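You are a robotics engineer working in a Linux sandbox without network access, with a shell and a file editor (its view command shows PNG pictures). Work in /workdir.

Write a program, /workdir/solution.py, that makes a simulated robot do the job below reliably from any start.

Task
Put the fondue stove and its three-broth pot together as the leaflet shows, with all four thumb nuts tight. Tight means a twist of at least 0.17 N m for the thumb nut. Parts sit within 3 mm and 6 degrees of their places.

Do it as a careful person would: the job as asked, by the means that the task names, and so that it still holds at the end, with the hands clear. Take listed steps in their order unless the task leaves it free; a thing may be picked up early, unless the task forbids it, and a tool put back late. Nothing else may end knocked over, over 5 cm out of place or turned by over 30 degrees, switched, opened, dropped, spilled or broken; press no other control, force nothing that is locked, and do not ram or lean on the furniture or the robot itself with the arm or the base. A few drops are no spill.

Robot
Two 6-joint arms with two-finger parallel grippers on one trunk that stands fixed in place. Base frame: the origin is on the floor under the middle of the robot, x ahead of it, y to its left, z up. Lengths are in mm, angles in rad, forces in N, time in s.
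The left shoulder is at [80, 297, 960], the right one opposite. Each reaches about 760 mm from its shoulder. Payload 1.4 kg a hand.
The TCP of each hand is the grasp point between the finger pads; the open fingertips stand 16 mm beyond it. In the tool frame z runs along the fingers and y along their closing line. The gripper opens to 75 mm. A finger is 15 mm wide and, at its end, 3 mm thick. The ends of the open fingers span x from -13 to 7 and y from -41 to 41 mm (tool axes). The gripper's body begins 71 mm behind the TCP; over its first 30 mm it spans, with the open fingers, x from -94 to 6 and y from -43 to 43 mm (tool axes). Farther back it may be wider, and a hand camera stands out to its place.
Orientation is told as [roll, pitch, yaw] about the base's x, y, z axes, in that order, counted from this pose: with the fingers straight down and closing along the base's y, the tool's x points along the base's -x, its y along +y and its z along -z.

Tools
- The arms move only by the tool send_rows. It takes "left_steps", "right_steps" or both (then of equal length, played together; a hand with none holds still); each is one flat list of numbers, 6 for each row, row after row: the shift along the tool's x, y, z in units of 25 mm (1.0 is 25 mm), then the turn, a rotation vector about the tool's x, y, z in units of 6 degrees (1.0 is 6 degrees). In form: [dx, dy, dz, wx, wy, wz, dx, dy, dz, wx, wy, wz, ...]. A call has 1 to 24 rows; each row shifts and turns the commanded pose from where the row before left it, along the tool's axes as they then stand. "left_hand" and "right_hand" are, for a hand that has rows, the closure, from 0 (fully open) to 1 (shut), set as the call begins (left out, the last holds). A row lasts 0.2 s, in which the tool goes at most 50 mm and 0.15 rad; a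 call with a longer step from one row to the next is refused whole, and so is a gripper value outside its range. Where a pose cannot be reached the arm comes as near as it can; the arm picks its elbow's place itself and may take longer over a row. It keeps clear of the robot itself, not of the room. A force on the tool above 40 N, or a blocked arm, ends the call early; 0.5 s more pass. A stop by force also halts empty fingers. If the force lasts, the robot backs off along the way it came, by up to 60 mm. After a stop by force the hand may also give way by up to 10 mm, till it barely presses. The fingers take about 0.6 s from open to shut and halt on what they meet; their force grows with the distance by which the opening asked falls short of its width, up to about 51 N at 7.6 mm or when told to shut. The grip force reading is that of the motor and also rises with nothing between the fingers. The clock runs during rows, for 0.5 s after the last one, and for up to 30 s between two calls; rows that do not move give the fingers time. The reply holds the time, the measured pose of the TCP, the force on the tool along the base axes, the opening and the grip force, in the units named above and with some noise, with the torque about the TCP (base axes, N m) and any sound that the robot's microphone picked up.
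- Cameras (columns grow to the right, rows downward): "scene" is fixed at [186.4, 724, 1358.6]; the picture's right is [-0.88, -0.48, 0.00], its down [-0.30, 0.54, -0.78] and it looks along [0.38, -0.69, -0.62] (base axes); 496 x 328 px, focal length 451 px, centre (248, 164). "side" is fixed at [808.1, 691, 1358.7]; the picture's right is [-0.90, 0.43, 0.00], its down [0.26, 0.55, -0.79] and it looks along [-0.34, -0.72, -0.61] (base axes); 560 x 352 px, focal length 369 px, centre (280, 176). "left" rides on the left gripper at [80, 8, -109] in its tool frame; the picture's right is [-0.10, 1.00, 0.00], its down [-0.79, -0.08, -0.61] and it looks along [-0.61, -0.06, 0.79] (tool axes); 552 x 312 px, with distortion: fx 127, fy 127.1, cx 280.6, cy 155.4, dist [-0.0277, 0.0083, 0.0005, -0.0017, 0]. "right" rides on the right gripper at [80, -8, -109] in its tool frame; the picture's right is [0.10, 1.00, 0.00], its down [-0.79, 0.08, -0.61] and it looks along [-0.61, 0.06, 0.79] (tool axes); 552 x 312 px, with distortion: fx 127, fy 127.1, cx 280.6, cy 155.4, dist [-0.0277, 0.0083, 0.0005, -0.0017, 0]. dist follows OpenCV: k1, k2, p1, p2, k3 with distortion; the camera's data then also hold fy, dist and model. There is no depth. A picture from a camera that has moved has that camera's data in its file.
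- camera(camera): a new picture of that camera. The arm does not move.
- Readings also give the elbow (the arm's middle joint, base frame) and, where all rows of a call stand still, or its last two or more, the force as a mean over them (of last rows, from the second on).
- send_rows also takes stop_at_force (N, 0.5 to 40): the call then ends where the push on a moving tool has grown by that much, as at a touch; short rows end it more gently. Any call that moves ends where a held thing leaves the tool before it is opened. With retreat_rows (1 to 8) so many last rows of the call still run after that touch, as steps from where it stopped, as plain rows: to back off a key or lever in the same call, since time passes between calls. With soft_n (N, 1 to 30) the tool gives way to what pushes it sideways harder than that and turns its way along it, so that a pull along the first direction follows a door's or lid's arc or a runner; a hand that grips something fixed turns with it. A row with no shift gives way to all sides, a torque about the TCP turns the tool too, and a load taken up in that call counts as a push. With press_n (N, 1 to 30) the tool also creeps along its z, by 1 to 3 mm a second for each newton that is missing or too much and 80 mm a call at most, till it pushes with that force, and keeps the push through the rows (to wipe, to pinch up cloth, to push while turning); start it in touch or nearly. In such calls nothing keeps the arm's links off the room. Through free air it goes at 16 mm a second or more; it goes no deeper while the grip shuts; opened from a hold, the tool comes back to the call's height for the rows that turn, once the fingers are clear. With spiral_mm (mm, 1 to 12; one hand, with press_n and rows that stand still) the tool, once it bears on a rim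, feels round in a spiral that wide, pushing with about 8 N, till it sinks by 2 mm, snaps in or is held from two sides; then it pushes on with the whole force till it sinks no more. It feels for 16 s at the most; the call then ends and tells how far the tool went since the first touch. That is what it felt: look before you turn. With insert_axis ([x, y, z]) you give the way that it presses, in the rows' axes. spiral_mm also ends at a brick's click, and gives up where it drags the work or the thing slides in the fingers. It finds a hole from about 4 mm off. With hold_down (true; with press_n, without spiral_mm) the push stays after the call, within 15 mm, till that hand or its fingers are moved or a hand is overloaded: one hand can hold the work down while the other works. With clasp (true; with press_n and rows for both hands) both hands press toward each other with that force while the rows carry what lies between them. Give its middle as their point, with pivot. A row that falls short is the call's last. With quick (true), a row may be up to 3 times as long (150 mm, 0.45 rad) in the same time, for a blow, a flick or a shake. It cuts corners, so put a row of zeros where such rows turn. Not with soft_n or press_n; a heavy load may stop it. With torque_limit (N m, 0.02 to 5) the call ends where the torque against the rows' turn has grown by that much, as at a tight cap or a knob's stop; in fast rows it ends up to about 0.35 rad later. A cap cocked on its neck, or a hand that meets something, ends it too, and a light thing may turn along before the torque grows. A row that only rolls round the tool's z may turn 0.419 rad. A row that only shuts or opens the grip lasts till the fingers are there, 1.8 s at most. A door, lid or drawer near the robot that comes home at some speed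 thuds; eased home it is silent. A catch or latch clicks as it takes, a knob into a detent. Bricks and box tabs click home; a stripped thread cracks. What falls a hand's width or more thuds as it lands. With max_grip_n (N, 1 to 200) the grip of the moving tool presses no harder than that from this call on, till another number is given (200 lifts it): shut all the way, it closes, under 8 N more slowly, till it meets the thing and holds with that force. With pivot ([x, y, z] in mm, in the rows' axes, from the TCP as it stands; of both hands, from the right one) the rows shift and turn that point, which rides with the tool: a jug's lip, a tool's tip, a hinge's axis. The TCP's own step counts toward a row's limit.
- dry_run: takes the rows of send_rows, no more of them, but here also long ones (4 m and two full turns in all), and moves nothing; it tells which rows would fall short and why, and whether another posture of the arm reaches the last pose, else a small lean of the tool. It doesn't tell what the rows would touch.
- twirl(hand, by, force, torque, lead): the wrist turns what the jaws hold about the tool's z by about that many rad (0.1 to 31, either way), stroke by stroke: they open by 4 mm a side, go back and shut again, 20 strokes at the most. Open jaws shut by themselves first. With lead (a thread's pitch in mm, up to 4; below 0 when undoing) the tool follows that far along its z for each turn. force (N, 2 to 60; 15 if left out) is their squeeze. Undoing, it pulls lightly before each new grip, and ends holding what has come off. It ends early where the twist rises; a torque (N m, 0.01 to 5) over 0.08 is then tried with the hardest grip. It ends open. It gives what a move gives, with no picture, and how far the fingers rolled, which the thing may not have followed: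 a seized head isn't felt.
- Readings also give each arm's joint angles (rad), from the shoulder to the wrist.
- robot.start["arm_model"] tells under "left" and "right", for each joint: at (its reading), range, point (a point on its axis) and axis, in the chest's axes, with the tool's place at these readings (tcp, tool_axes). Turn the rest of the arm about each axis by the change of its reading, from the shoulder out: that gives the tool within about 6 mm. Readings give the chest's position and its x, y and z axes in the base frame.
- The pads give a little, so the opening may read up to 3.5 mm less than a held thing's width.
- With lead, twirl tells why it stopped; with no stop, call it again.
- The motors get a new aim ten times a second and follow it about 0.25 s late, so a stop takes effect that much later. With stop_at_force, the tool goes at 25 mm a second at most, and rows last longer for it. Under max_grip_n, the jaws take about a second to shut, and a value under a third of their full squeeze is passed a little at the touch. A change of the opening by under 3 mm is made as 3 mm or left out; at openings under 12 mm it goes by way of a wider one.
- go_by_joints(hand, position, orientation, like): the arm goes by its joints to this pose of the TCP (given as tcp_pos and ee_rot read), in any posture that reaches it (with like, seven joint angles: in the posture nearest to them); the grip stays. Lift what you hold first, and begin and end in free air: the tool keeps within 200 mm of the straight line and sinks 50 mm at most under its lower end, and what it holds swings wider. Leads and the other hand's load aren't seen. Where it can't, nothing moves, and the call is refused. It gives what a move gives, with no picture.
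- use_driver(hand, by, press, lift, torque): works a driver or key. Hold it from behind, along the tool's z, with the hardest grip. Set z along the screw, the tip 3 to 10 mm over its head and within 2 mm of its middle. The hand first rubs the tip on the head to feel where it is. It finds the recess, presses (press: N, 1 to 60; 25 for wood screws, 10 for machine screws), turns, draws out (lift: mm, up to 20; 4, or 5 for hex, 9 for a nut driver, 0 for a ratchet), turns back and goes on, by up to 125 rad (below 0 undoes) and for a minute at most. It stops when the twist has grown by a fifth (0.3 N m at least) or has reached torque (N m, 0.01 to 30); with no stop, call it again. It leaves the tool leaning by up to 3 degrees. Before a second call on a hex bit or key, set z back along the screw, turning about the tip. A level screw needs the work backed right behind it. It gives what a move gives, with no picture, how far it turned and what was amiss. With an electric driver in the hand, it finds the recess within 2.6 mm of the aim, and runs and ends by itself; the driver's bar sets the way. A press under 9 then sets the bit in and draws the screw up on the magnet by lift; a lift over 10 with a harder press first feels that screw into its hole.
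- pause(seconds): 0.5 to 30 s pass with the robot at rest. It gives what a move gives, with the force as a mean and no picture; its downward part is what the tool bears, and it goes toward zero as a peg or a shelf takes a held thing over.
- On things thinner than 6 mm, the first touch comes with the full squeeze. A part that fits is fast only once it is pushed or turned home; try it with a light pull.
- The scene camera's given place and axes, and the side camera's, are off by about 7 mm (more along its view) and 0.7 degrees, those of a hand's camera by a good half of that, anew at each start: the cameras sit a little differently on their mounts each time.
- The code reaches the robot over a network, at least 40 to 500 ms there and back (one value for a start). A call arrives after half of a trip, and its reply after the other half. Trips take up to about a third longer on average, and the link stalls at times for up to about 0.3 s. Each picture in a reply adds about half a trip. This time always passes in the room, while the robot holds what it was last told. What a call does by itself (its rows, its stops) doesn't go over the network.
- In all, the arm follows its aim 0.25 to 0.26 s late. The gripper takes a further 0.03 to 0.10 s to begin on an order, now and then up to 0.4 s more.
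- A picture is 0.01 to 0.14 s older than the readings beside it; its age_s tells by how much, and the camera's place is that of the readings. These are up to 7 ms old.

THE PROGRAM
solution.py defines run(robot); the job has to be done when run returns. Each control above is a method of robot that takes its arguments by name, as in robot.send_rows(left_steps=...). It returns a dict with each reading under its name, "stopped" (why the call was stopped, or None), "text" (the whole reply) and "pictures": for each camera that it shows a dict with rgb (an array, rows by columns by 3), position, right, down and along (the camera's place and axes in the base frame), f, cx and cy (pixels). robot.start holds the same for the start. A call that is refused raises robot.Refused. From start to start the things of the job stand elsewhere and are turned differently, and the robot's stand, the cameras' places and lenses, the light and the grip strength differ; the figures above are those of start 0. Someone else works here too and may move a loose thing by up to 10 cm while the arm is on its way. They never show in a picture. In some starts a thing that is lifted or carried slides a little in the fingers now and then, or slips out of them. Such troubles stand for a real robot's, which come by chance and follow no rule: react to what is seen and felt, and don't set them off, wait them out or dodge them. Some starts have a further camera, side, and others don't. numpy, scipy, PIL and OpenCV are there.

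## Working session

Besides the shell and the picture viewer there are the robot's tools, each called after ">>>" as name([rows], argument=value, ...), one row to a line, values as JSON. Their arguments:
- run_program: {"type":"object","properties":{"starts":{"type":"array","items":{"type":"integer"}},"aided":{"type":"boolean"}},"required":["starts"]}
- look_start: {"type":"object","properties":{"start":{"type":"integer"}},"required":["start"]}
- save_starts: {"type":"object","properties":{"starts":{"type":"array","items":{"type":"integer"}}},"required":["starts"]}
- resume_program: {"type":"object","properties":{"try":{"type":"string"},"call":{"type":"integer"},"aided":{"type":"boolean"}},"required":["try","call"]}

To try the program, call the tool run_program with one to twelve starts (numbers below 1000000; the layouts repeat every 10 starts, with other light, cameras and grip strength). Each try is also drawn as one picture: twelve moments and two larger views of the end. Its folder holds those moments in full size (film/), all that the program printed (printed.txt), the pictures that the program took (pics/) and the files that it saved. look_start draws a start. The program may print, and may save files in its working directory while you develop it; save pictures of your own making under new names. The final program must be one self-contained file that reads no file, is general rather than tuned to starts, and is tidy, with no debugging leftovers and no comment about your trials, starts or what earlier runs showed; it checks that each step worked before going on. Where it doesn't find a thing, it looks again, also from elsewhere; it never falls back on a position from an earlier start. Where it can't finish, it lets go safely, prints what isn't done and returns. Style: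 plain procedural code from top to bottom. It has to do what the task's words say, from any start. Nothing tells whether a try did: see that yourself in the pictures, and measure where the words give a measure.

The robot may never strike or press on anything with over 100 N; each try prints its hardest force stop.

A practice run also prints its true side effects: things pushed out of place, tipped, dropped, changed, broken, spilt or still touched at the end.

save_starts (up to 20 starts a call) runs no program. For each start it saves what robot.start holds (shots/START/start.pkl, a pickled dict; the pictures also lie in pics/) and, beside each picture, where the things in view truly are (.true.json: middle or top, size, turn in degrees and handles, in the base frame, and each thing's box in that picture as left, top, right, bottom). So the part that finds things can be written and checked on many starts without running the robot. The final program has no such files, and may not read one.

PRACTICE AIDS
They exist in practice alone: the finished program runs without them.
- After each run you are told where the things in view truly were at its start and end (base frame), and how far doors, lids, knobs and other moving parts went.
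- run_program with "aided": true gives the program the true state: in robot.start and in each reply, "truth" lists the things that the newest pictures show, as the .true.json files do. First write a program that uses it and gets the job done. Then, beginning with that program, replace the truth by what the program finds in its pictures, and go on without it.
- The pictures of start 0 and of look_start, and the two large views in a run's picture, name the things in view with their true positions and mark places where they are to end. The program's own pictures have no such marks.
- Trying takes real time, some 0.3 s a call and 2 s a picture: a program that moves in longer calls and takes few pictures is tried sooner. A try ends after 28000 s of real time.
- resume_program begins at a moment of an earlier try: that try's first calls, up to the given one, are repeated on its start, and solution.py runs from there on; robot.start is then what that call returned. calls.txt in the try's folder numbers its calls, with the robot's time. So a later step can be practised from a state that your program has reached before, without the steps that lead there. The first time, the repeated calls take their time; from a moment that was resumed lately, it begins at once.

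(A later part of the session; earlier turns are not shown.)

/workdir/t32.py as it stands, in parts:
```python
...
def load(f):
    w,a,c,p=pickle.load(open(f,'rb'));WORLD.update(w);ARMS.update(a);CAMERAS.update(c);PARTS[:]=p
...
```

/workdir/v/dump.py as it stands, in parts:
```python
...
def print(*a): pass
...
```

```bash
cd /workdir; cat src/d_arm.py src/b2_kinds.py src/b1_shapes.py; cat z_run.py
```

```text
# ---------------------------------------------------------------- arms

JOINTS = [0, 1, 3, 4, 5, 6]
LEVER = np.array([1, 1, 1, 200, 200, 200.0])
SIDES = {"left": 1, "right": -1}
DEAD_BANDS = np.array([0.05, 0.32, 0.1, 0.65, 0.35, 0.45]) * DEG  # how far friction holds each joint back
SCATTER = np.array([0.08, 0.15, 0.3, 0.25, 0.2, 0.2]) * DEG  # how far off its forecast a joint comes to rest
WORLD = {}
ARMS = {}


def make_arm(start, name):
    model = start["arm_model"][name]
    chest = frame(start["chest position"], squared(start["chest axes"]))
    points = apply(chest, model["point"])[JOINTS]
    axes = unit(np.array(model["axis"])[JOINTS] @ chest[:3, :3].T)
    twists = np.zeros((6, 4, 4))
    for twist, point, axis in zip(twists, points, axes):
        twist[:3, :3], twist[:3, 3] = skew(axis), np.cross(point, axis)
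    at = np.array(model["at"])[JOINTS]
    return {"name": name, "points": points, "axes": axes, "joints": twists, "at": at,
            "range": np.array(model["range"])[JOINTS].T,
            "tool": chest @ frame(model["tcp"], squared(model["tool_axes"])),
            "angles": at.copy(), "opening": 75, "load": None, "errors": np.zeros(6), "play": np.eye(4),
            "adrift": True, "way": np.zeros(6), "sag": np.zeros(6), "sag_variance": np.full(6, (0.3 * DEG) ** 2)}


def forward(arm, angles):
    """The TCP's pose and the joints' points and axes, for one set of joint angles or many."""
    pose, points, axes = np.eye(4) * np.ones(np.shape(angles)[:-1] + (1, 1)), [], []
    for k, twist in enumerate(arm["joints"]):
        points.append(pose[..., :3, :3] @ arm["points"][k] + pose[..., :3, 3])
        axes.append(pose[..., :3, :3] @ arm["axes"][k])
        turn = (angles[..., k] - arm["at"][k])[..., None, None]
        pose = pose @ (np.eye(4) + np.sin(turn) * twist + (1 - np.cos(turn)) * twist @ twist)
    return pose @ arm["tool"], np.stack(points, -2), np.stack(axes, -2)


def inverse(arm, poses, guess=None, rounds=25):
    """The joint angles for TCP poses, and by how many mm they miss."""
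    angles = np.ones(poses.shape[:-2] + (1,)) * (arm["at"] if guess is None else guess)
    if guess is None:
        turn = bearing(poses[..., :3, 3] - 240 * poses[..., :3, 2] - arm["points"][0])
        angles[..., 0] += wrap(turn - bearing(arm["points"][3] - arm["points"][0])) * arm["axes"][0, 2]
    for _ in range(rounds):
        pose, points, axes = forward(arm, angles)
        turn = np.cross(pose[..., :3, :3], poses[..., :3, :3], axis=-2).sum(-1) / 2
        miss = np.concatenate([poses[..., :3, 3] - pose[..., :3, 3], turn], -1) * LEVER
        if norm(miss).max() < 0.005:
            break
        slopes = np.concatenate([np.cross(axes, pose[..., None, :3, 3] - points), axes], -1) * LEVER
        step = np.linalg.solve(slopes @ np.swapaxes(slopes, -1, -2) + 30 * np.eye(6), slopes @ miss[..., None])[..., 0]
        angles = np.clip(angles + step / np.maximum(1, np.abs(step).max(-1, keepdims=True) / 0.3), *arm["range"])
    return angles, norm(miss)


def tool(arm, angles=None):
    """Where the TCP truly is, as far as the pictures have told."""
    return forward(arm, (arm["angles"] if angles is None else angles) + arm["errors"])[0] @ arm["play"]


def solve(arm, poses, guess=None):
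    """The joint readings at which the TCP truly has these poses, and by how many mm they miss."""
    angles, miss = inverse(arm, poses @ inv(arm["play"]), guess)
    return angles - arm["errors"], miss


def take_readings(reply):
    WORLD["reply"] = reply
    for name, arm in ARMS.items():
        axes = Rotation.from_euler("xyz", reply[name + "_ee_rot"]).as_matrix() @ FINGERS_DOWN
        angles = np.array(reply[name + "_joint angles"])[JOINTS]
        arm["angles"] = inverse(arm, frame(reply[name + "_tcp_pos"], axes), angles)[0]
        arm["width"] = reply[name + "_gripper_width"]


def commanded(arm):
    """The pose that the robot was last told to hold. A stop makes it unknown; a move by the joints sets it anew."""
    if arm["adrift"]:
        robot, name = WORLD["robot"], arm["name"]
        pose = forward(arm, arm["angles"] + arm["sag"])[0]
        turn = Rotation.from_matrix(pose[:3, :3] @ FINGERS_DOWN.T).as_euler("xyz")
        try:
            take_readings(robot.go_by_joints(hand=name, position=pose[:3, 3].tolist(), orientation=turn.tolist(),
                                             like=WORLD["reply"][name + "_joint angles"]))
            arm.update(told=pose, way=np.zeros(6), adrift=False)
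        except robot.Refused:
            arm["told"] = forward(arm, arm["angles"])[0]
    return arm["told"]


def send(names, **options):
    """Sends rows to the named arms and takes in the reply."""
    reply = WORLD["robot"].send_rows(**options)
    take_readings(reply)
    for name in names:
        ARMS[name]["adrift"] |= bool(reply["stopped"]) or "out of reach" in reply["text"]
    return reply


def rows_along(arm, orders):
    """The rows that command an arm to one set of joint angles after the other."""
    rows, pose = [], commanded(arm)
    for ahead in forward(arm, orders)[0]:
        step = inv(pose) @ ahead
        row = np.r_[step[:3, 3], rotvec(step)]
        row /= max(1, norm(row[:3]) / 49, norm(row[3:]) / 0.148)
        pose = pose @ frame(row[:3], rot(row[3:]))
        rows += np.r_[row[:3] / 25, row[3:] / (6 * DEG)].tolist()
    arm["told"] = pose
    return rows


def orders_for(arm, track):
    """The joint angles to command for a track: each joint has to run ahead by what its load and its friction cost."""
    orders, steps = [], np.diff(np.vstack([arm["angles"], track]), axis=0)
    commanded(arm)
    for angles, step in zip(track, steps):
        arm["way"] = np.clip(arm["way"] + step / (0.04 * DEG), -1, 1)
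        orders.append(angles + arm["sag"] + DEAD_BANDS * arm["way"])
    return np.array(orders)


def learn_sag(arm, turned):
    """Refines, after a move in free air, how far each joint sags under its load."""
    lag = inverse(arm, arm["told"], arm["angles"])[0] - arm["angles"] - arm["sag"]
    moved = np.abs(turned) > 0.15 * DEG
    surprise = lag - np.where(moved, DEAD_BANDS * arm["way"], np.clip(lag, -DEAD_BANDS, DEAD_BANDS))
    arm["sag_variance"] += (0.4 * SCATTER) ** 2 + (0.004 * norm(turned)) ** 2
    gain = arm["sag_variance"] / (arm["sag_variance"] + SCATTER ** 2)
    arm["sag"] += gain * np.clip(surprise, -2 * DEG, 2 * DEG)
    arm["sag_variance"] *= 1 - gain * moved


def holding(arm):
    return arm["load"] is not None and abs(arm["width"] - arm["held"]) < max(0.6 * arm["held"], 0.5)


def touching(arm):
    """Whether the hand presses down on something with more force than the joints' friction feigns."""
    return WORLD["reply"][arm["name"] + "_ft_force"][2] > 7


def play(orders, opening=None, **options):
    """Commands arms through their lists of joint angles. Tells whether a limit on torque ended the move."""
    count = max(map(len, orders.values())) + 1
    for first in range(0, count, 24):
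        for name, angles in orders.items():
            numbers = np.minimum(np.arange(first, min(first + 24, count)), len(angles) - 1)
            options[name + "_steps"] = rows_along(ARMS[name], angles[numbers])
            if opening is not None:
                ARMS[name]["opening"] = opening
                options[name + "_hand"] = 1 - opening / 75
        reply = send(orders, **options)
        for name in orders:
            check(not ARMS[name]["load"] or holding(ARMS[name]), f"a part slipped out of the {name} hand")
        if reply["stopped"]:
            check("torque" in reply["stopped"], reply["stopped"])
            return True
    return False


def between(poses, pace):
    """Poses along straight lines through the given ones, at most pace mm apart; a turn counts at a lever."""
    steps = []
    for start, end in zip(poses[:-1], poses[1:]):
        step = gap(end, start)
        count = int(max(norm(step[:3]), 280 * norm(step[3:])) / pace) + 1
        steps.append(nudged(start, np.outer(np.arange(1, count + 1) / count, step)))
    return np.concatenate(steps)


def follow(tracks, free=True, **options):
    """Leads hands from where they are along tracks of joint angles; free tells that they touch nothing."""
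    before = {name: ARMS[name]["angles"] for name in tracks}
    stopped = play({name: orders_for(ARMS[name], track) for name, track in tracks.items()}, **options)
    for name, angles in before.items():
        if free and not ARMS[name]["adrift"] and not touching(ARMS[name]):
            learn_sag(ARMS[name], ARMS[name]["angles"] - angles)
    return stopped


def glide(goals, pace=30, **options):
    """Moves hands, each through its list of poses."""
    return follow({name: solve(ARMS[name], between([tool(ARMS[name])] + list(poses), pace), ARMS[name]["angles"])[0]
                   for name, poses in goals.items()}, **options)


def settle(arm, goal, slack, tries=4):
    """Brings the TCP to a pose in small steps, till it is within so many mm of it; it stays above what it touches."""
    for _ in range(tries):
        if touching(arm):
            goal = shifted(goal, UP * (1.5 + max(0, gap(tool(arm), goal)[2])))
        elif norm(gap(goal, tool(arm)) * [1, 1, 0.5, 60, 60, 60]) < slack:
            break
        glide({arm["name"]: [goal]}, pace=8)


def creep(arm, point, shift, upward=False):
    """Shifts a point that rides with the hand by a few mm, and tells how far it should have gone.

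    Only the first three joints turn, as they stick least, and the shoulder turns only downward or only upward."""
    order = inverse(arm, commanded(arm), arm["angles"])[0]
    _, points, axes = forward(arm, arm["angles"] + arm["errors"])
    slopes, weights = np.cross(axes[:3], point - points[:3]), np.array([1, 1, 0.1])
    way = np.sign(slopes[1, 2]) * (1 if upward else -1)
    for _ in range(2):
        step = np.linalg.solve(slopes * weights @ slopes.T + 100 * np.eye(3), slopes * weights @ shift)
        slopes[1] *= step[1] * way >= 0
    order[:3] += step
    order[1] += (way - arm["way"][1]) * DEAD_BANDS[1]
    arm["way"][1] = way
    play({arm["name"]: order[None]})
    return step @ slopes


def feel_round(arm):
    """Lets the robot press the held part lightly on a rim and feel round in a spiral for the way in."""
    rows = {arm["name"] + "_steps": [0.0] * 12}
    send([arm["name"]], **rows, press_n=2, spiral_mm=4, insert_axis=(-tool(arm)[2, :3]).tolist())
    arm["adrift"] = True
    check(holding(arm), f"a part slipped out of the {arm['name']} hand")


def set_jaws(arm, opening):
    arm["opening"] = opening
    send([arm["name"]], **{arm["name"] + "_steps": [0.0] * 6, arm["name"] + "_hand": 1 - opening / 75})


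def connect(robot):
    WORLD.clear()
    WORLD["robot"] = robot
    for name in SIDES:
        ARMS[name] = make_arm(robot.start, name)
    take_readings(robot.start)

# foot: radius on the table; period: degrees after which it looks the same (0: round);
# sure, likely: the scores that count as a find in one picture and in several.
KINDS = {
    "base": dict(count=1, foot=87, period=90, sure=0.42, likely=0.3),
    "pot": dict(count=1, foot=63, period=180, sure=0.27, likely=0.22),
    "ring": dict(count=1, foot=75, period=90, sure=0.45, likely=0.35),
    "tin": dict(count=1, foot=25, period=0, sure=0.4, likely=0.3),
    "cover": dict(count=1, foot=29, period=0, sure=0.4, likely=0.3),
    "cup": dict(count=1, foot=29, period=0, sure=0.46, likely=0.33),
    "snuffer": dict(count=1, foot=25, period=0, sure=0.5, likely=0.3),
    "dish": dict(count=1, foot=45, period=0, sure=0.4, likely=0.24),
    "guard": dict(count=1, foot=72, period=0, sure=0.4, likely=0.22),
    "leg": dict(count=4, foot=11, period=0, sure=0.4, likely=0.27),
    "nut": dict(count=4, foot=12, period=0, sure=0.4, likely=0.3),
    "divider": dict(count=1, foot=20, period=120, sure=0.4, likely=0.28),
}
ROOM = (230, -640), (870, 540)

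# width: what lies between the pads; opening: on the way there; low, top: the heights between which the pads hold;
# wall: for a part that is held by its wall, that wall's radius.
GRIPS = {
    "base": dict(width=6, opening=30, low=42, top=70),
    "dish": dict(width=3, opening=17, low=8, top=20, wall=45.5),
    "cup": dict(width=58, opening=75, low=11, top=28),
    "tin": dict(width=50, opening=67, low=27, top=38),
    "cover": dict(width=58, opening=75, low=3, top=19),
    "snuffer": dict(width=15, opening=33, low=10, top=22),
    "leg": dict(width=22, opening=42, low=45, top=80),
    "ring": dict(width=18.5, opening=36, low=1.5, top=10, wall=66),
    "nut": dict(width=25, opening=42, low=1.5, top=13),
    "pot": dict(width=4, opening=22, low=58, top=90, wall=68.5),
    "divider": dict(width=17, opening=35, low=74, top=96),
    "guard": dict(width=4, opening=20, low=15, top=23, wall=45),
}

# The leaflet's steps in order. height: of the part's place above the table; entry: how far above that place it first
# meets its seat; rim: the radius at which it does; play: the room that the seat leaves; yaw: its turn on the base;
# bevel: the height of a bevel at its foot that leads it in; drop: how far above its place it is let go;
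# blur: how poorly it shows in the fingers; stack: the parts that then have to lie within limit of the stove's axis.
SEATS = {
    "dish": dict(on="base", height=12, entry=6, rim=47, play=1.5),
    "cup": dict(on="dish", height=16, entry=6.5, rim=29, play=1.5),
    "tin": dict(on="cup", height=20, entry=24, rim=25, play=1),
    "cover": dict(on="tin", height=44, entry=14, rim=26, play=1),
    "snuffer": dict(on="cover", height=59, entry=4, rim=12, play=1.2, blur=2,
                    stack=("cover", "tin", "snuffer"), limit=2.1),
    "leg": dict(on="base", height=18, entry=101, rim=4, play=1.2),
    "ring": dict(on="base", height=98, entry=21, rim=80, play=0.8),
    "nut": dict(on="base", height=114, entry=5, rim=3, play=0.2),
    "pot": dict(on="ring", height=100, entry=8, rim=55, play=1.8, yaw=90 * DEG, stack=("pot",), limit=1.3),
    "divider": dict(on="pot", height=112, entry=79, rim=50, play=1.2, bevel=4.5, drop=4.5),
    "guard": dict(on="pot", height=183, entry=8, rim=60, play=1.5, drop=3, blur=2, stack=("guard",), limit=2.3),
}
NUT_DOWN = 108.0  # the height of a nut that bears on the ring
TWIST = 0.33  # N m; well above what counts as tight, as the joints' friction shows in the reading
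SLIPPING_TWIST = 0.24  # N m; asked for once the pads must be slipping round a nut


def mirrored(corners, side, finish):
    return [block([(x, side * y, z) for x, y, z in corners], finish)]


CORNERS = np.array([(67.0, 67.0), (67.0, -67.0), (-67.0, 67.0), (-67.0, -67.0)])
BLADE = [(x, y, z) for x, z in ((0, 0), (60.8, 0), (65.2, 4.4), (65.2, 64), (0, 64)) for y in (-1, 1)]
SHAPES = {
    "base": [slab((0, 0, 9), (87.5, 87.5, 9), "slate"), lathe([(48.5, 18.05), (0, 18.05)], ["mirror"])]
            + [lathe([(3, 18), (3, 119), (0, 119)], ["rod"] * 2, corner) for corner in CORNERS],
    "dish": [lathe([(0, 0), (47, 0), (47, 20), (44, 20), (44, 4), (34, 4), (34, 10.5), (30.7, 10), (30.7, 4), (0, 4)],
                   ["mirror", "mirror", "steel", "shade", "shade", "shade", "steel", "shade", "shade"])],
    "cup": [lathe([(0, 0), (29, 0), (29, 28), (26, 28), (26, 4), (0, 4)], ["black"] * 3 + ["pit"] * 2)],
    "tin": [lathe([(0, 0), (25, 0), (25, 37), (21.3, 38), (0, 38)], ["blue", "blue", "blue", "paste"])],
    "cover": [lathe([(26, 0), (29, 0), (29, 19), (13.3, 19), (13.3, 16), (26, 16), (26, 0)], ["brass"] * 6)],
    "snuffer": [lathe([(7.8, 8.7), (7.8, 22), (0, 22)], ["black"] * 2),
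                lathe([(0, 0), (12, 0), (12, 4), (25, 7), (25, 8.4), (0, 8.8)], ["dim"] * 3 + ["steel"] * 2)],
    "leg": [lathe([(4.4, 0), (10.3, 0), (10.8, 0.5), (10.8, 79.5), (10.3, 80), (4.4, 80), (4.4, 0)],
                  ["wood"] * 5 + ["hole"])],
    "ring": [lathe([(57, 0), (76.3, 0), (76.3, 10), (57, 10), (57, 0)], ["black"] * 4)]
            + [lathe([(4, 0), (12.5, 0), (12.5, 10), (4, 10), (4, 0)], ["black"] * 4, corner) for corner in CORNERS]
            + [slab((*0.84 * corner, 5), (7, 7, 5), "black", bearing(corner)) for corner in CORNERS],
    "nut": [lathe([(3, 0), (11.3, 0), (12.5, 1.2), (12.5, 11.8), (11.3, 13), (3, 13), (3, 0)],
                  ["brass"] * 5 + ["hole"])],
    "pot": [lathe([(0, 0), (55, 0), (55, 7), (66, 7), (70, 12), (70, 90), (67.5, 90), (67, 11), (0, 11)],
                  ["red"] * 6 + ["cream"] * 2)]
           + [slab((side * 84, 0, 69), (16, 15, 5), "black") for side in (-1, 1)],
    "divider": [lathe([(0, 67), (8.6, 67), (8.6, 96), (0, 96)], ["black"] * 3)]
               + [block(apply(upright(0, 0, 0, turn), BLADE), "mirror") for turn in np.radians([0, 120, 240])],
    "guard": [lathe([(63, 0), (66, 0), (66, 7.5), (72, 9), (47, 13), (47, 23), (43.5, 23), (43.5, 7.5),
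                     (63, 7.5), (63, 0)], ["rod"] * 3 + ["mirror"] * 4 + ["rod"] * 2)],
}
FINGER_TIP = [(7, 0, 16), (7, 2.3, 16), (-4, 0, 16), (-4, 2, 16), (-16, 0, 3.6), (-16, 2, 3.6)]
FINGER_WAIST = [(7, 0, -10.7), (7, 7.2, -10.7), (-25.3, 0, -10.7), (-25.3, 3, -10.7)]
FINGER_ROOT = [(7, 0, -48), (7, 22.7, -48), (-49, 0, -48), (-49, 10, -48)]
FINGER_MOUNT = [(x, y, z) for x in (9, -90) for y in (-2, 28) for z in (-46, -75)]
FINGER_HULL = FINGER_MOUNT + [(x, y, 22) for x in (12, -12) for y in (-5, 9)]
FINGERS = {side: mirrored(FINGER_TIP + FINGER_WAIST, side, "finger")
           + mirrored(FINGER_WAIST + FINGER_ROOT, side, "finger")
           + mirrored(FINGER_MOUNT, side, "blind") for side in (-1, 1)}
FINGER_BLINDS = {side: mirrored(FINGER_HULL, side, "blind") for side in (-1, 1)}
HAND = [slab((-43, 0, -80), (53, 50, 23), "blind"), slab((-43, 0, -150), (34, 34, 50), "blind")]
CAMERA_BODY = slab((0, 0, 0), (15, 15, 15), "blind")["corners"]
HAND_CAMERA = {side: [block(apply(frame((86.7, 8 * side, -117.7), rot((0, -0.66, 0))), CAMERA_BODY), "blind"),
                      slab((40, 5 * side, -118), (50, 12, 9), "blind")] for side in (-1, 1)}


def begin(robot):
    connect(robot)
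    start_tracking(robot.start)
    WORLD.update(seats=list_seats(), tried=[], draws=0)
    survey()
    WORLD["first_place"] = pose_of(PARTS[0])[:3, 3]


def withdraw():
    """Leaves the hands empty and clear of the table."""
    for _ in range(3):
        try:
            if not all(seat["done"] for seat in WORLD["seats"]):
                free_hands()
            for arm in ARMS.values():
                send_home(arm)
            return
        except Exception as trouble:
            print(f"Trouble in withdrawing: {trouble}")


def run(robot):
    try:
        begin(robot)
        assemble()
    except Exception as trouble:
        print(f"Trouble in looking about: {trouble}")
    withdraw()
    undone = [seat["kind"] for seat in WORLD["seats"] if not seat["done"]]
    print("Not done: " + ", ".join(undone) if undone else "The stove is put together.")
```

```bash
cd /workdir; grep -h -E "^ ?(probe|left|  lower|  sunk|  above| spiral|  felt) *(leg)" runs/030*/notes.txt | head -5; ls runs/030*/ | head -30; head -c 600 runs/030*/notes.txt | head -20; cat rp.py; cat t88.py
```

```text
runs/030_start101/:
calls.txt
film
film.png
log.pkl
notes.txt
pics
printed.txt
seen.pkl
solution.py
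state_1104.pkl
state_124.pkl
state_1260.pkl
state_1306.pkl
state_1370.pkl
state_164.pkl
state_17.pkl
state_196.pkl
state_310.pkl
state_348.pkl
state_385.pkl
state_423.pkl
state_462.pkl
state_498.pkl
state_714.pkl
state_83.pkl
state_954.pkl

runs/030_start109/:
calls.txt
==> runs/030_start101/notes.txt <==
17 survey bas56 pot40 rin71 tin62 cov56 cup67 snu64 dis43 gua48 leg59 leg58 leg54 leg45 nut65 nut64 nut59 nut57 div56
17 draw base 647 [600.7 8. 740. 0. 0. 0.] [-42. -9. 0.]
20  hover base 0.89/243 [-0.1 0.8 0.8]
22  hover base 0.88/235 [-0.2 0. 0.]
26  at [-0.2 0.6 0. 0. -0.1 -0.]
27  width 5.5 57.2
29  hover base 0.90/210 [1.3 0.4 0.2]
31  hover base 0.88/217 [0.1 -0.4 -0.]
32  at [0.3 0.8 0.1 -0. -0.4 0.]
33  width 5.5 56.6
44  drawn base 0.86/232 [-41.1 -8.4 0.8] [559.6 0.9 740. -0. 0. 2.2]
44 fit dish [559.6 0.9 752.] left cost 6.1 tilt 45 
47   regain dish 0.80 0.67
47  hover dish 0.68/1
==> runs/030_start109/notes.txt <==
17 survey bas55 pot38 rin64 tin58 cov47 cup51 snu61 dis52 gua43 leg55 leg50 leg48 leg46 nut48 nut47 nut45 nut40 div48
17 fit dish [507.3 -101.3 752.] left cost 4.5 tilt 45 
20   regain dish 0.78 0.68
20  hover dish 0.66/190 [0.4 -0.1 0.]
# exec(open('rp.py').read()); replay(run, upto) : replays a run's own program from its last checkpoint till call upto (exclusive)
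import pickle,glob,os,re,sys,time
def _loadlog(run):
    L=pickle.load(open(f'runs/{run}/log.pkl','rb'))
    F={c:sorted(glob.glob(f'runs/{run}/pics/*_{c}.png'),key=lambda f:int(os.path.basename(f).split('_')[0])) for c in('left','right','scene','side')}
    for name,k,r in L:
        for c,p in r.get('pictures',{}).items(): p['file']=F[c].pop(0)
    return L
class _R:
    Refused=RuntimeError
    def __init__(s,L,n,upto,each): s.L,s.n,s.upto,s.each=L,n,upto,each;s.start=L[0][2]
    def __getattr__(s,name):
        def f(**k):
            s.n+=1
            if s.each: s.each(s.n,name,k)
            if s.n>=s.upto or s.L[s.n][0]!=name: raise SystemExit(s.n)
            r=s.L[s.n][2]
            for p in r.get('pictures',{}).values(): p['rgb']=cv2.imread(p['file'])[...,::-1]
            return r
        return f
def replay(run,upto,each=None,patch='',frm=None):
    global R
    exec(open(f'runs/{run}/solution.py').read().split('# ---- development wrapper')[0]+'\nimport traceback as _tb\ndef err(P): return np.r_[P[:3, 3], rotvec(P) / DEG]\ndef note(*a): pass\n'+patch,globals())
    np.set_printoptions(precision=1,suppress=True,linewidth=170)
    L=_loadlog(run);n=max(k for k in (int(re.search(r'state_(\d+)',f)[1]) for f in glob.glob(f'runs/{run}/state_*.pkl')) if k<(frm or upto))
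    w,a,c,p=pickle.load(open(f'runs/{run}/state_{n}.pkl','rb'));R=_R(L,n,upto,each);WORLD.clear();WORLD.update(w,robot=R,reply=L[n][2]);ARMS.update(a);CAMERAS.update(c);PARTS[:]=p
    try: assemble()
    except SystemExit as e:
        if e.code!=upto: print('replay diverged at',e.code)
# follow_handles on logged gauge views, with the run's own state
exec(open('rp.py').read())
import re as _re
src=open('src/h_survey.py').read();fh=src[src.index('def follow_handles'):src.index('def turns_out_otherwise')]
patch=fh+'''
def note(*a):
    if a[0].strip()=='handles': print(*a,end=' ')
def gauge(parts):
    for part in parts:
        unsettle(part, doubts(2, 0, 0, 0))
    for arm in sorted(ARMS.values(), key=lambda arm: norm(tool(arm)[:3, 3] - middle_of(parts[0]))):
        for side in (1, -1):
            go_aside(arm, middle_of(parts[0]), side)
            view=look_at_stove(arm, 1)
            if parts[0]['kind']=='pot':
                follow_handles(parts[0],view);print('-> twist %.1f'%(gap(pose_of(parts[0]),place_of(due_seat()))[5]/DEG))
    return max(norm(part["offset"][:2, 3]) for part in parts)
'''
for run in sys.argv[1:]:
    ns=[int(l.split()[0]) for l in open(f'runs/{run}/notes.txt') if l.split()[1:3]==['gauge','pot']]
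    print(run);replay(run,ns[3]+1,patch=patch,frm=ns[0])
```

```bash
cd /workdir; ls runs | grep -E "^02[1-9]|^030" | tr '\n' ' '; echo; grep -h "regain base" runs/02[1-9]*/notes.txt runs/030*/notes.txt | wc -l; grep -h "regain base" runs/02[3-9]*/notes.txt runs/030*/notes.txt | awk '{print $4,$5}' | sort | uniq -c | sort -k2 | awk '{printf "%s>%s ", $2,$3}'; echo; grep -n -A16 "fit leg" runs/030_start101/notes.txt | head -40
```

```text
021_start50 021_start51 021_start52 021_start53 021_start54 021_start55 021_start56 021_start57 021_start58 021_start59 021_start62 021_start67 022_start70 022_start71 022_start72 022_start73 022_start74 022_start75 022_start76 022_start77 022_start78 022_start79 022_start80 022_start83 023_start84 023_start85 023_start86 023_start87 023_start88 023_start89 023_start90 023_start91 023_start96 023_start99 024_start100 024_start101 024_start103 024_start106 024_start109 024_start112 024_start92 024_start93 024_start94 024_start95 024_start97 024_start98 025_start113 025_start114 025_start115 025_start116 025_start117 025_start118 025_start119 025_start120 025_start121 025_start122 025_start125 025_start127 026_start114 027_start114 028_start118 029_start118 030_start101 030_start109 030_start112 030_start114 030_start118 030_start50 030_start55 030_start71 030_start73 030_start77 030_start83 030_start95 
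713
0.01>0.46 0.13>0.60 0.13>0.77 0.13>0.80 0.15>0.30 0.16>0.43 0.17>0.72 0.20>0.27 0.20>0.39 0.24>0.39 0.25>0.30 0.29>0.83 0.31>0.78 0.34>0.38 0.35>0.69 0.35>0.74 0.36>0.65 0.36>0.70 0.38>0.51 0.39>0.33 0.39>0.71 0.40>0.42 0.40>0.75 0.42>0.47 0.42>0.74 0.44>0.35 0.46>0.30 0.46>0.79 0.47>0.39 0.47>0.70 0.47>0.90 0.48>0.41 0.48>0.50 0.49>0.41 0.49>0.45 0.49>0.68 0.50>0.54 0.51>0.49 0.51>0.57 0.51>0.72 0.52>0.58 0.52>0.68 0.52>0.72 0.52>0.89 0.53>0.37 0.53>0.41 0.53>0.44 0.53>0.52 0.54>0.46 0.54>0.75 0.54>0.78 0.54>0.82 0.55>0.35 0.55>0.40 0.55>0.45 0.55>0.50 0.55>0.73 0.55>0.76 0.56>0.40 0.56>0.61 0.57>0.90 0.58>0.57 0.59>0.63 0.59>0.74 0.59>0.79 0.60>0.41 0.60>0.50 0.60>0.52 0.60>0.57 0.60>0.60 0.60>0.61 0.60>0.62 0.60>0.70 0.60>0.77 0.61>0.55 0.61>0.62 0.61>0.63 0.61>0.64 0.62>0.49 0.62>0.56 0.62>0.59 0.62>0.61 0.62>0.62 0.62>0.63 0.62>0.65 0.62>0.66 0.62>0.67 0.62>0.70 0.62>0.75 0.63>0.49 0.63>0.55 0.63>0.59 0.63>0.61 0.63>0.63 0.63>0.64 0.63>0.65 0.63>0.66 0.63>0.67 0.63>0.72 0.63>0.84 0.64>0.55 0.64>0.60 0.64>0.61 0.64>0.63 0.64>0.64 0.64>0.68 0.64>0.69 0.64>0.70 0.64>0.73 0.64>0.75 0.64>0.84 0.64>0.85 0.64>0.90 0.65>0.53 0.65>0.57 0.65>0.59 0.65>0.61 0.65>0.64 0.65>0.65 0.65>0.66 0.65>0.67 0.65>0.69 0.65>0.74 0.65>0.80 0.65>0.82 0.65>0.84 0.66>0.55 0.66>0.58 0.66>0.64 0.66>0.65 0.66>0.66 0.66>0.67 0.66>0.70 0.66>0.84 0.67>0.61 0.67>0.63 0.67>0.64 0.67>0.67 0.67>0.70 0.67>0.71 0.68>0.59 0.68>0.61 0.68>0.67 0.68>0.68 0.68>0.69 0.68>0.72 0.68>0.73 0.68>0.75 0.68>0.76 0.68>0.77 0.68>0.79 0.69>0.49 0.69>0.59 0.69>0.61 0.69>0.63 0.69>0.66 0.69>0.67 0.69>0.69 0.69>0.71 0.69>0.73 0.69>0.74 0.69>0.75 0.69>0.77 0.69>0.78 0.69>0.83 0.69>0.94 0.70>0.56 0.70>0.65 0.70>0.68 0.70>0.69 0.70>0.71 0.70>0.72 0.70>0.75 0.70>0.76 0.70>0.77 0.70>0.78 0.70>0.81 0.70>0.89 0.71>0.57 0.71>0.58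 0.71>0.60 0.71>0.61 0.71>0.64 0.72>0.60 0.72>0.63 0.72>0.64 0.72>0.66 0.72>0.67 0.72>0.71 0.72>0.84 0.73>0.64 0.73>0.66 0.73>0.75 0.74>0.59 0.74>0.61 0.74>0.62 0.74>0.63 0.74>0.64 0.74>0.65 0.74>0.68 0.74>0.70 0.74>0.78 0.74>0.79 0.74>0.86 0.75>0.61 0.75>0.62 0.75>0.64 0.75>0.65 0.75>0.67 0.75>0.69 0.75>0.71 0.75>0.73 0.75>0.75 0.75>0.76 0.76>0.58 0.76>0.61 0.76>0.63 0.76>0.64 0.76>0.65 0.76>0.66 0.76>0.71 0.76>0.73 0.76>0.78 0.76>0.86 0.77>0.62 0.77>0.63 0.77>0.64 0.77>0.65 0.77>0.66 0.77>0.68 0.77>0.69 0.77>0.70 0.77>0.71 0.77>0.76 0.77>0.78 0.77>0.81 0.78>0.54 0.78>0.64 0.78>0.65 0.78>0.66 0.78>0.69 0.78>0.70 0.78>0.72 0.78>0.76 0.78>0.77 0.78>0.80 0.78>0.84 0.79>0.64 0.79>0.65 0.79>0.67 0.79>0.68 0.79>0.69 0.79>0.70 0.79>0.71 0.79>0.72 0.79>0.73 0.79>0.76 0.79>0.79 0.79>0.81 0.80>0.59 0.80>0.65 0.80>0.67 0.80>0.68 0.80>0.69 0.80>0.70 0.80>0.71 0.80>0.72 0.80>0.73 0.80>0.75 0.80>0.83 0.80>0.84 0.80>0.97 0.81>0.62 0.81>0.68 0.81>0.69 0.81>0.70 0.81>0.71 0.81>0.72 0.81>0.73 0.81>0.74 0.81>0.75 0.81>0.77 0.81>0.78 0.81>0.79 0.81>0.82 0.81>0.85 0.81>0.87 0.82>0.65 0.82>0.69 0.82>0.70 0.82>0.71 0.82>0.73 0.82>0.76 
126:310 fit leg [620.4 72. 758.] left cost 1.3 tilt 55 
127-312  hover leg 0.98/94 [-0.4 -0.1 -0.]
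128-315  hover leg 1.00/80 [-0.1 0.1 -0.]
129-316  at [0.2 -0.6 1.3 -0. -0.1 0.1]
130-317  width 19.5 57.5
131-318  shut leg 0.98/56 [-0.7 -0.1 -1.8 -0. 0.1 -0.2]
132-320  lifted leg 0.97/52 [-0.6 -0.1 -1.7 0. -0.1 -0.2] 19.5 [0.4, 0.3, -3.4]
133-322  over leg 0.95/47 base 0.74/117 [0.8 3.4 120.7 0.3 -0.3 0.7]
134-325   above leg 0.92/49 [-0.4 -0.2 10.1 0. 0.4 -0.3]
135-337   sunk leg 0.92/49 [1.6 0.2 -9.1 0.5 1.2 -0.1]
136-338  probe leg 0.82/50 [1.3 -0.9 -9.3 0.5 1.4 -0.3]
137-340   lower leg 0.90/51 [0.5 -0.1 -43.8 0. -0.1 -0.1] [0.4, 0.7, 0.9]
138-342   lower leg 0.93/52 [0.4 -0. -85.8 -0. -0.1 -0.1] [0.4, -0.1, 2.1]
139-344   lower leg 0.97/52 [0.4 -0.5 -91. 0. -0.1 -0.1] [0.2, 0.7, 0.8]
140-348  left leg 0.96/90 [1.2 0.3 0.5 -0.4 -0.6 -0.] base 0.78/97 [556.5 2.7 2.3]
141:348 fit leg [626.1 -61.6 758.] right cost 1.5 tilt 60 
142-352  hover leg 0.98/91 [0.1 -0.1 -0.]
143-354  hover leg 1.00/81 [-0. 0.3 0.]
144-355  at [-1.2 -0.4 -0.7 -0. -0. 0.1]
145-356  width 19.5 57.1
146-357  shut leg 0.97/55 [-0.1 0.4 -0.7 -0.1 0.1 -0.2]
147-359  lifted leg 0.97/52 [-0. 0.3 -0.9 -0.2 0.1 -0.] 19.5 [0.3, -0.8, -2.5]
148-361  over leg 0.96/46 base 0.90/65 [-1.2 2.2 123.1 0.6 0. -0.4]
149-365   above leg 0.90/46 [0. 2.4 10.4 0.1 -0. 0.1]
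150-375   sunk leg 0.90/46 [0.3 -0.4 -8.7 -0.3 1.4 -0.1]
151-376  probe leg 0.94/48 [0.4 -0.3 -8.5 -0.3 1.5 -0.1]
152-378   lower leg 0.94/48 [1.2 0.2 -43.6 0.3 0.2 0.] [-0.7, -1.1, 2.0]
153-380   lower leg 0.98/49 [0.7 -0.4 -88. 0.2 0.1 -0.] [-0.2, 0.0, 0.9]
154-381   lower leg 0.98/49 [0.7 0.4 -93.3 0.2 0.1 0.] [0.8, 0.4, 1.2]
155-385  left leg 0.94/91 [-0.2 0. 1.1 -0.1 -0.1 0.3] base 0.91/77 [556.6 2. 2.2]
156:385 fit leg [487. 66.3 758.] left cost 0.7 tilt 35 
157-388  hover leg 0.95/79 [-0.1 -0.2 -0.]
158-390  hover leg 0.94/80 [0. -0. -0.]
159-391  at [-0.4 -0.7 0.3 0. 0.1 -0.2]
160-392  width 19.5 57.0
161-393  shut leg 0.97/56 [1.3 -0.2 -1.8 0.2 -0. 0.3]
162-395  lifted leg 0.99/55 [1.4 -0.2 -2. 0.2 0.1 0.3] 19.5 [-0.1, 0.8, -1.7]
163-397  over leg 0.96/40 base 0.93/178 [-0.8 -3.3 121.1 0.1 0.3 -0.]
164-402   above leg 0.99/43 [-0.5 0.7 9.1 0.1 0.1 -0.1]
165-413   sunk leg 0.99/43 [-0.4 -0.6 -8.8 0.9 1.5 -0.1]
```

```bash
cd /workdir; python pv.py 031_start134 list 330 420; awk '$1>=370 && $1<=410' runs/031_start134/calls.txt | cut -c1-150
```

```text
332 630.8 R [ 575 -128  842] c58 t38; 334 633.4 R [ 572 -123  818] c59 t39; 343 646.4 R [ 571 -122  838] c58 t38; 345 649.8 R [ 523 -168  908] c45 t23; 347 654.3 R [ 504 -115  907] c-6 t23; 350 665.8 L [482 -93 924] c-13 t48; 352 669.6 L [521 -50 917] c-62 t47; 356 685.0 R [406 244 834] c58 t58; 358 687.4 R [411 250 822] c59 t58; 361 691.2 R [411 248 795] c59 t58; 363 693.6 R [411 250 831] c59 t58; 366 702.6 R [645 -53 934] c10 t59; 370 708.0 R [650 -54 916] c6 t58; 383 724.9 R [658 -47 901] c4 t57; 385 728.1 R [659 -49 868] c5 t59; 390 736.2 R [661 -45 888] c10 t67; 392 740.0 R [ 595 -114  907] c46 t43; 394 744.0 R [567 -62 904] c-2 t43; 396 747.9 R [ 593 -121  905] c46 t43; 398 751.8 R [571 -66 906] c-3 t43; 401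 790.3 L [ 396  205 1003] c-14 t28; 404 796.3 R [ 386 -267  996] c14 t22; 406 813.0 R [511  68 832] c49 t57; 408 815.4 R [514  62 821] c48 t58; 411 819.5 R [514  64 791] c48 t58; 413 822.0 R [515  65 826] c48 t59; 415 827.0 R [643 -52 926] c10 t58; 417 829.5 R [646 -54 919] c10 t59; 
370 708.0 s camera
371 710.1 s send_rows
372 711.5 s send_rows
373 712.8 s send_rows
374 714.1 s send_rows
375 715.4 s send_rows
376 716.7 s send_rows
377 718.0 s send_rows
378 719.3 s send_rows
379 720.6 s send_rows
380 721.9 s send_rows
381 723.2 s send_rows
382 724.5 s send_rows
383 724.9 s camera
384 727.7 s send_rows
385 728.1 s camera
386 731.2 s send_rows
387 732.6 s send_rows
388 733.9 s send_rows
389 735.8 s send_rows
390 736.2 s camera
391 739.6 s send_rows
392 740.0 s camera
393 743.6 s send_rows
394 744.0 s camera
395 747.5 s send_rows
396 747.9 s camera
397 751.4 s send_rows
398 751.8 s camera
399 786.8 s send_rows
400 789.9 s send_rows
401 790.3 s camera
402 793.8 s send_rows
403 795.9 s send_rows
404 796.3 s camera
405 812.6 s send_rows
406 813.0 s camera
407 815.0 s send_rows
408 815.4 s camera
409 817.9 s send_rows
410 819.1 s send_rows
```

```bash
cd /workdir; ls -ld --time-style=full-iso runs/03[01]* runs/02[6-9]* | awk '{print $7,$9}' | cut -c1-8,19- | tr '\n' ';'; echo; grep -n -v -E "send_rows$|camera$" runs/031_start136/calls.txt | awk '$1+0>1080' | tail -40 | cut -c1-160; python pv.py 031_start136 list 1130 1290
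```

```text
20:11:19 runs/026_start114;21:57:06 runs/027_start114;22:14:49 runs/028_start118;22:39:30 runs/029_start118;00:37:23 runs/030_start101;00:31:13 runs/030_start109;01:09:51 runs/030_start112;00:31:38 runs/030_start114;00:32:00 runs/030_start118;00:30:50 runs/030_start50;00:36:00 runs/030_start55;00:45:22 runs/030_start71;01:06:48 runs/030_start73;00:55:41 runs/030_start77;01:14:26 runs/030_start83;00:33:00 runs/030_start95;04:23:16 runs/031_start130;04:18:50 runs/031_start131;04:21:09 runs/031_start132;04:53:51 runs/031_start133;03:34:53 runs/031_start134;04:05:13 runs/031_start135;04:31:37 runs/031_start136;04:23:12 runs/031_start137;04:50:10 runs/031_start138;04:15:38 runs/031_start139;
1128:1128 2343.4 s go_by_joints
1136:1136 2357.2 s go_by_joints
1141:1141 2367.1 s go_by_joints
1145:1145 2375.6 s go_by_joints
1182:1182 2458.5 s go_by_joints
1199:1199 2496.5 s go_by_joints
1135 2355.4 R [ 431 -115  866] c86 t16; 1143 2369.4 R [ 431 -117  907] c84 t16; 1148 2382.0 L [ 397  218 1004] c-14 t27; 1151 2388.2 R [ 398 -258  998] c15 t26; 1153 2396.1 R [ 534 -290  858] c-43 t46; 1155 2398.8 R [ 537 -289  842] c-44 t46; 1159 2404.4 R [ 537 -289  815] c-44 t46; 1161 2407.4 R [ 528 -291  842] c-43 t44; 1164 2418.9 R [550 -97 940] c48 t45; 1166 2421.7 R [549 -86 933] c50 t46; 1179 2438.5 R [551 -83 919] c50 t45; 1181 2456.8 R [547 -85 920] c46 t44; 1187 2464.7 R [552 -75 972] c47 t47; 1189 2468.3 R [460 -97 989] c55 t27; 1191 2472.6 R [427 -48 984] c6 t26; 1194 2482.4 L [434 -32 990] c-13 t35; 1196 2487.2 L [470  10 988] c-62 t37; 1202 2502.1 L [ 399  216 1002] c-15 t27; 1205 2508.2 R [ 399 -255  996] c15 t26; 1207 2516.8 R [ 316 -403  871] c-85 t60; 1209 2520.0 R [ 319 -429  851] c-86 t61; 1212 2524.1 R [ 318 -429  826] c-85 t61; 1214 2526.8 R [ 315 -428  861] c-85 t60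; 1217 2542.6 R [ 499  -51 1031] c79 t60; 1219 2544.7 R [ 496  -48 1029] c80 t61; 1238 2569.0 R [ 501  -47 1004] c79 t60; 1240 2571.6 R [495 -49 990] c80 t61; 1242 2574.9 R [494 -48 947] c79 t61; 1250 2585.5 R [493 -48 993] c80 t62; 1252 2591.8 R [ 402 -268  816] c70 t46; 1254 2595.2 R [ 400 -268  778] c70 t45; 1257 2599.4 R [ 401 -270  766] c70 t45; 1259 2602.4 R [ 401 -270  801] c70 t44; 1261 2611.4 R [502 -86 974] c18 t44; 1263 2613.9 R [506 -87 972] c18 t47; 1274 2627.9 R [505 -87 956] c18 t46; 1278 2633.4 R [ 509  -84 1005] c18 t47; 1280 2637.3 R [ 456 -101 1002] c54 t31; 1282 2641.3 R [ 428  -49 1001] c6 t31; 1285 2650.4 L [ 437  -38 1001] c-13 t40; 1287 2654.4 L [ 472    8 1015] c-63 t44; 
```

View /workdir/runs/031_start136/film.png

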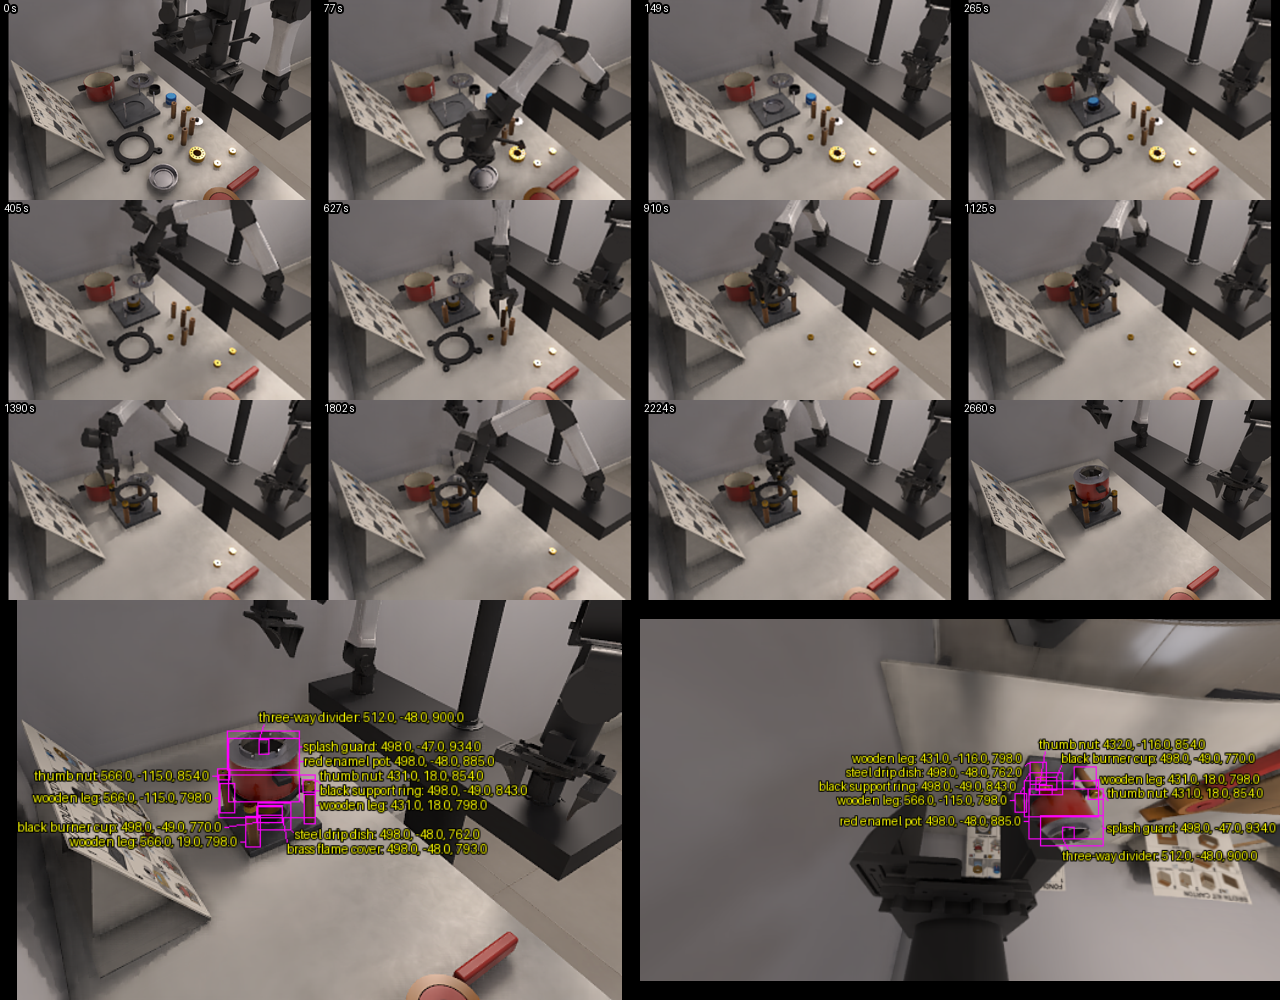

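```bash
cd /workdir; python pv.py 031_start134 2.2 3 130,20,420,230 366 370 383 385 415 417; python - <<'E'
import pickle,glob,numpy as np
for d in sorted(glob.glob('runs/030_*')):
    w=pickle.load(open(d+'/state_17.pkl','rb'))[0] if glob.glob(d+'/state_17.pkl') else None
    if w: print(d[-3:],w['patch'][0].round(),w['patch'][1].round())
E
```

```text
101 [ 365. -413.  740.] [773. 456. 859.]
109 [ 267. -512.  740.] [702. 332. 859.]
112 [ 386. -405.  740.] [833. 454. 859.]
114 [ 371. -502.  740.] [771. 355. 859.]
118 [ 406. -480.  740.] [844. 339. 859.]
t50 [ 282. -474.  740.] [726. 369. 859.]
t55 [ 344. -597.  740.] [744. 287. 859.]
t71 [ 366. -413.  740.] [777. 458. 859.]
t73 [ 401. -488.  740.] [797. 343. 859.]
t77 [ 379. -460.  740.] [793. 381. 859.]
t83 [ 400. -491.  740.] [793. 342. 859.]
t95 [ 343. -596.  740.] [744. 287. 859.]
```

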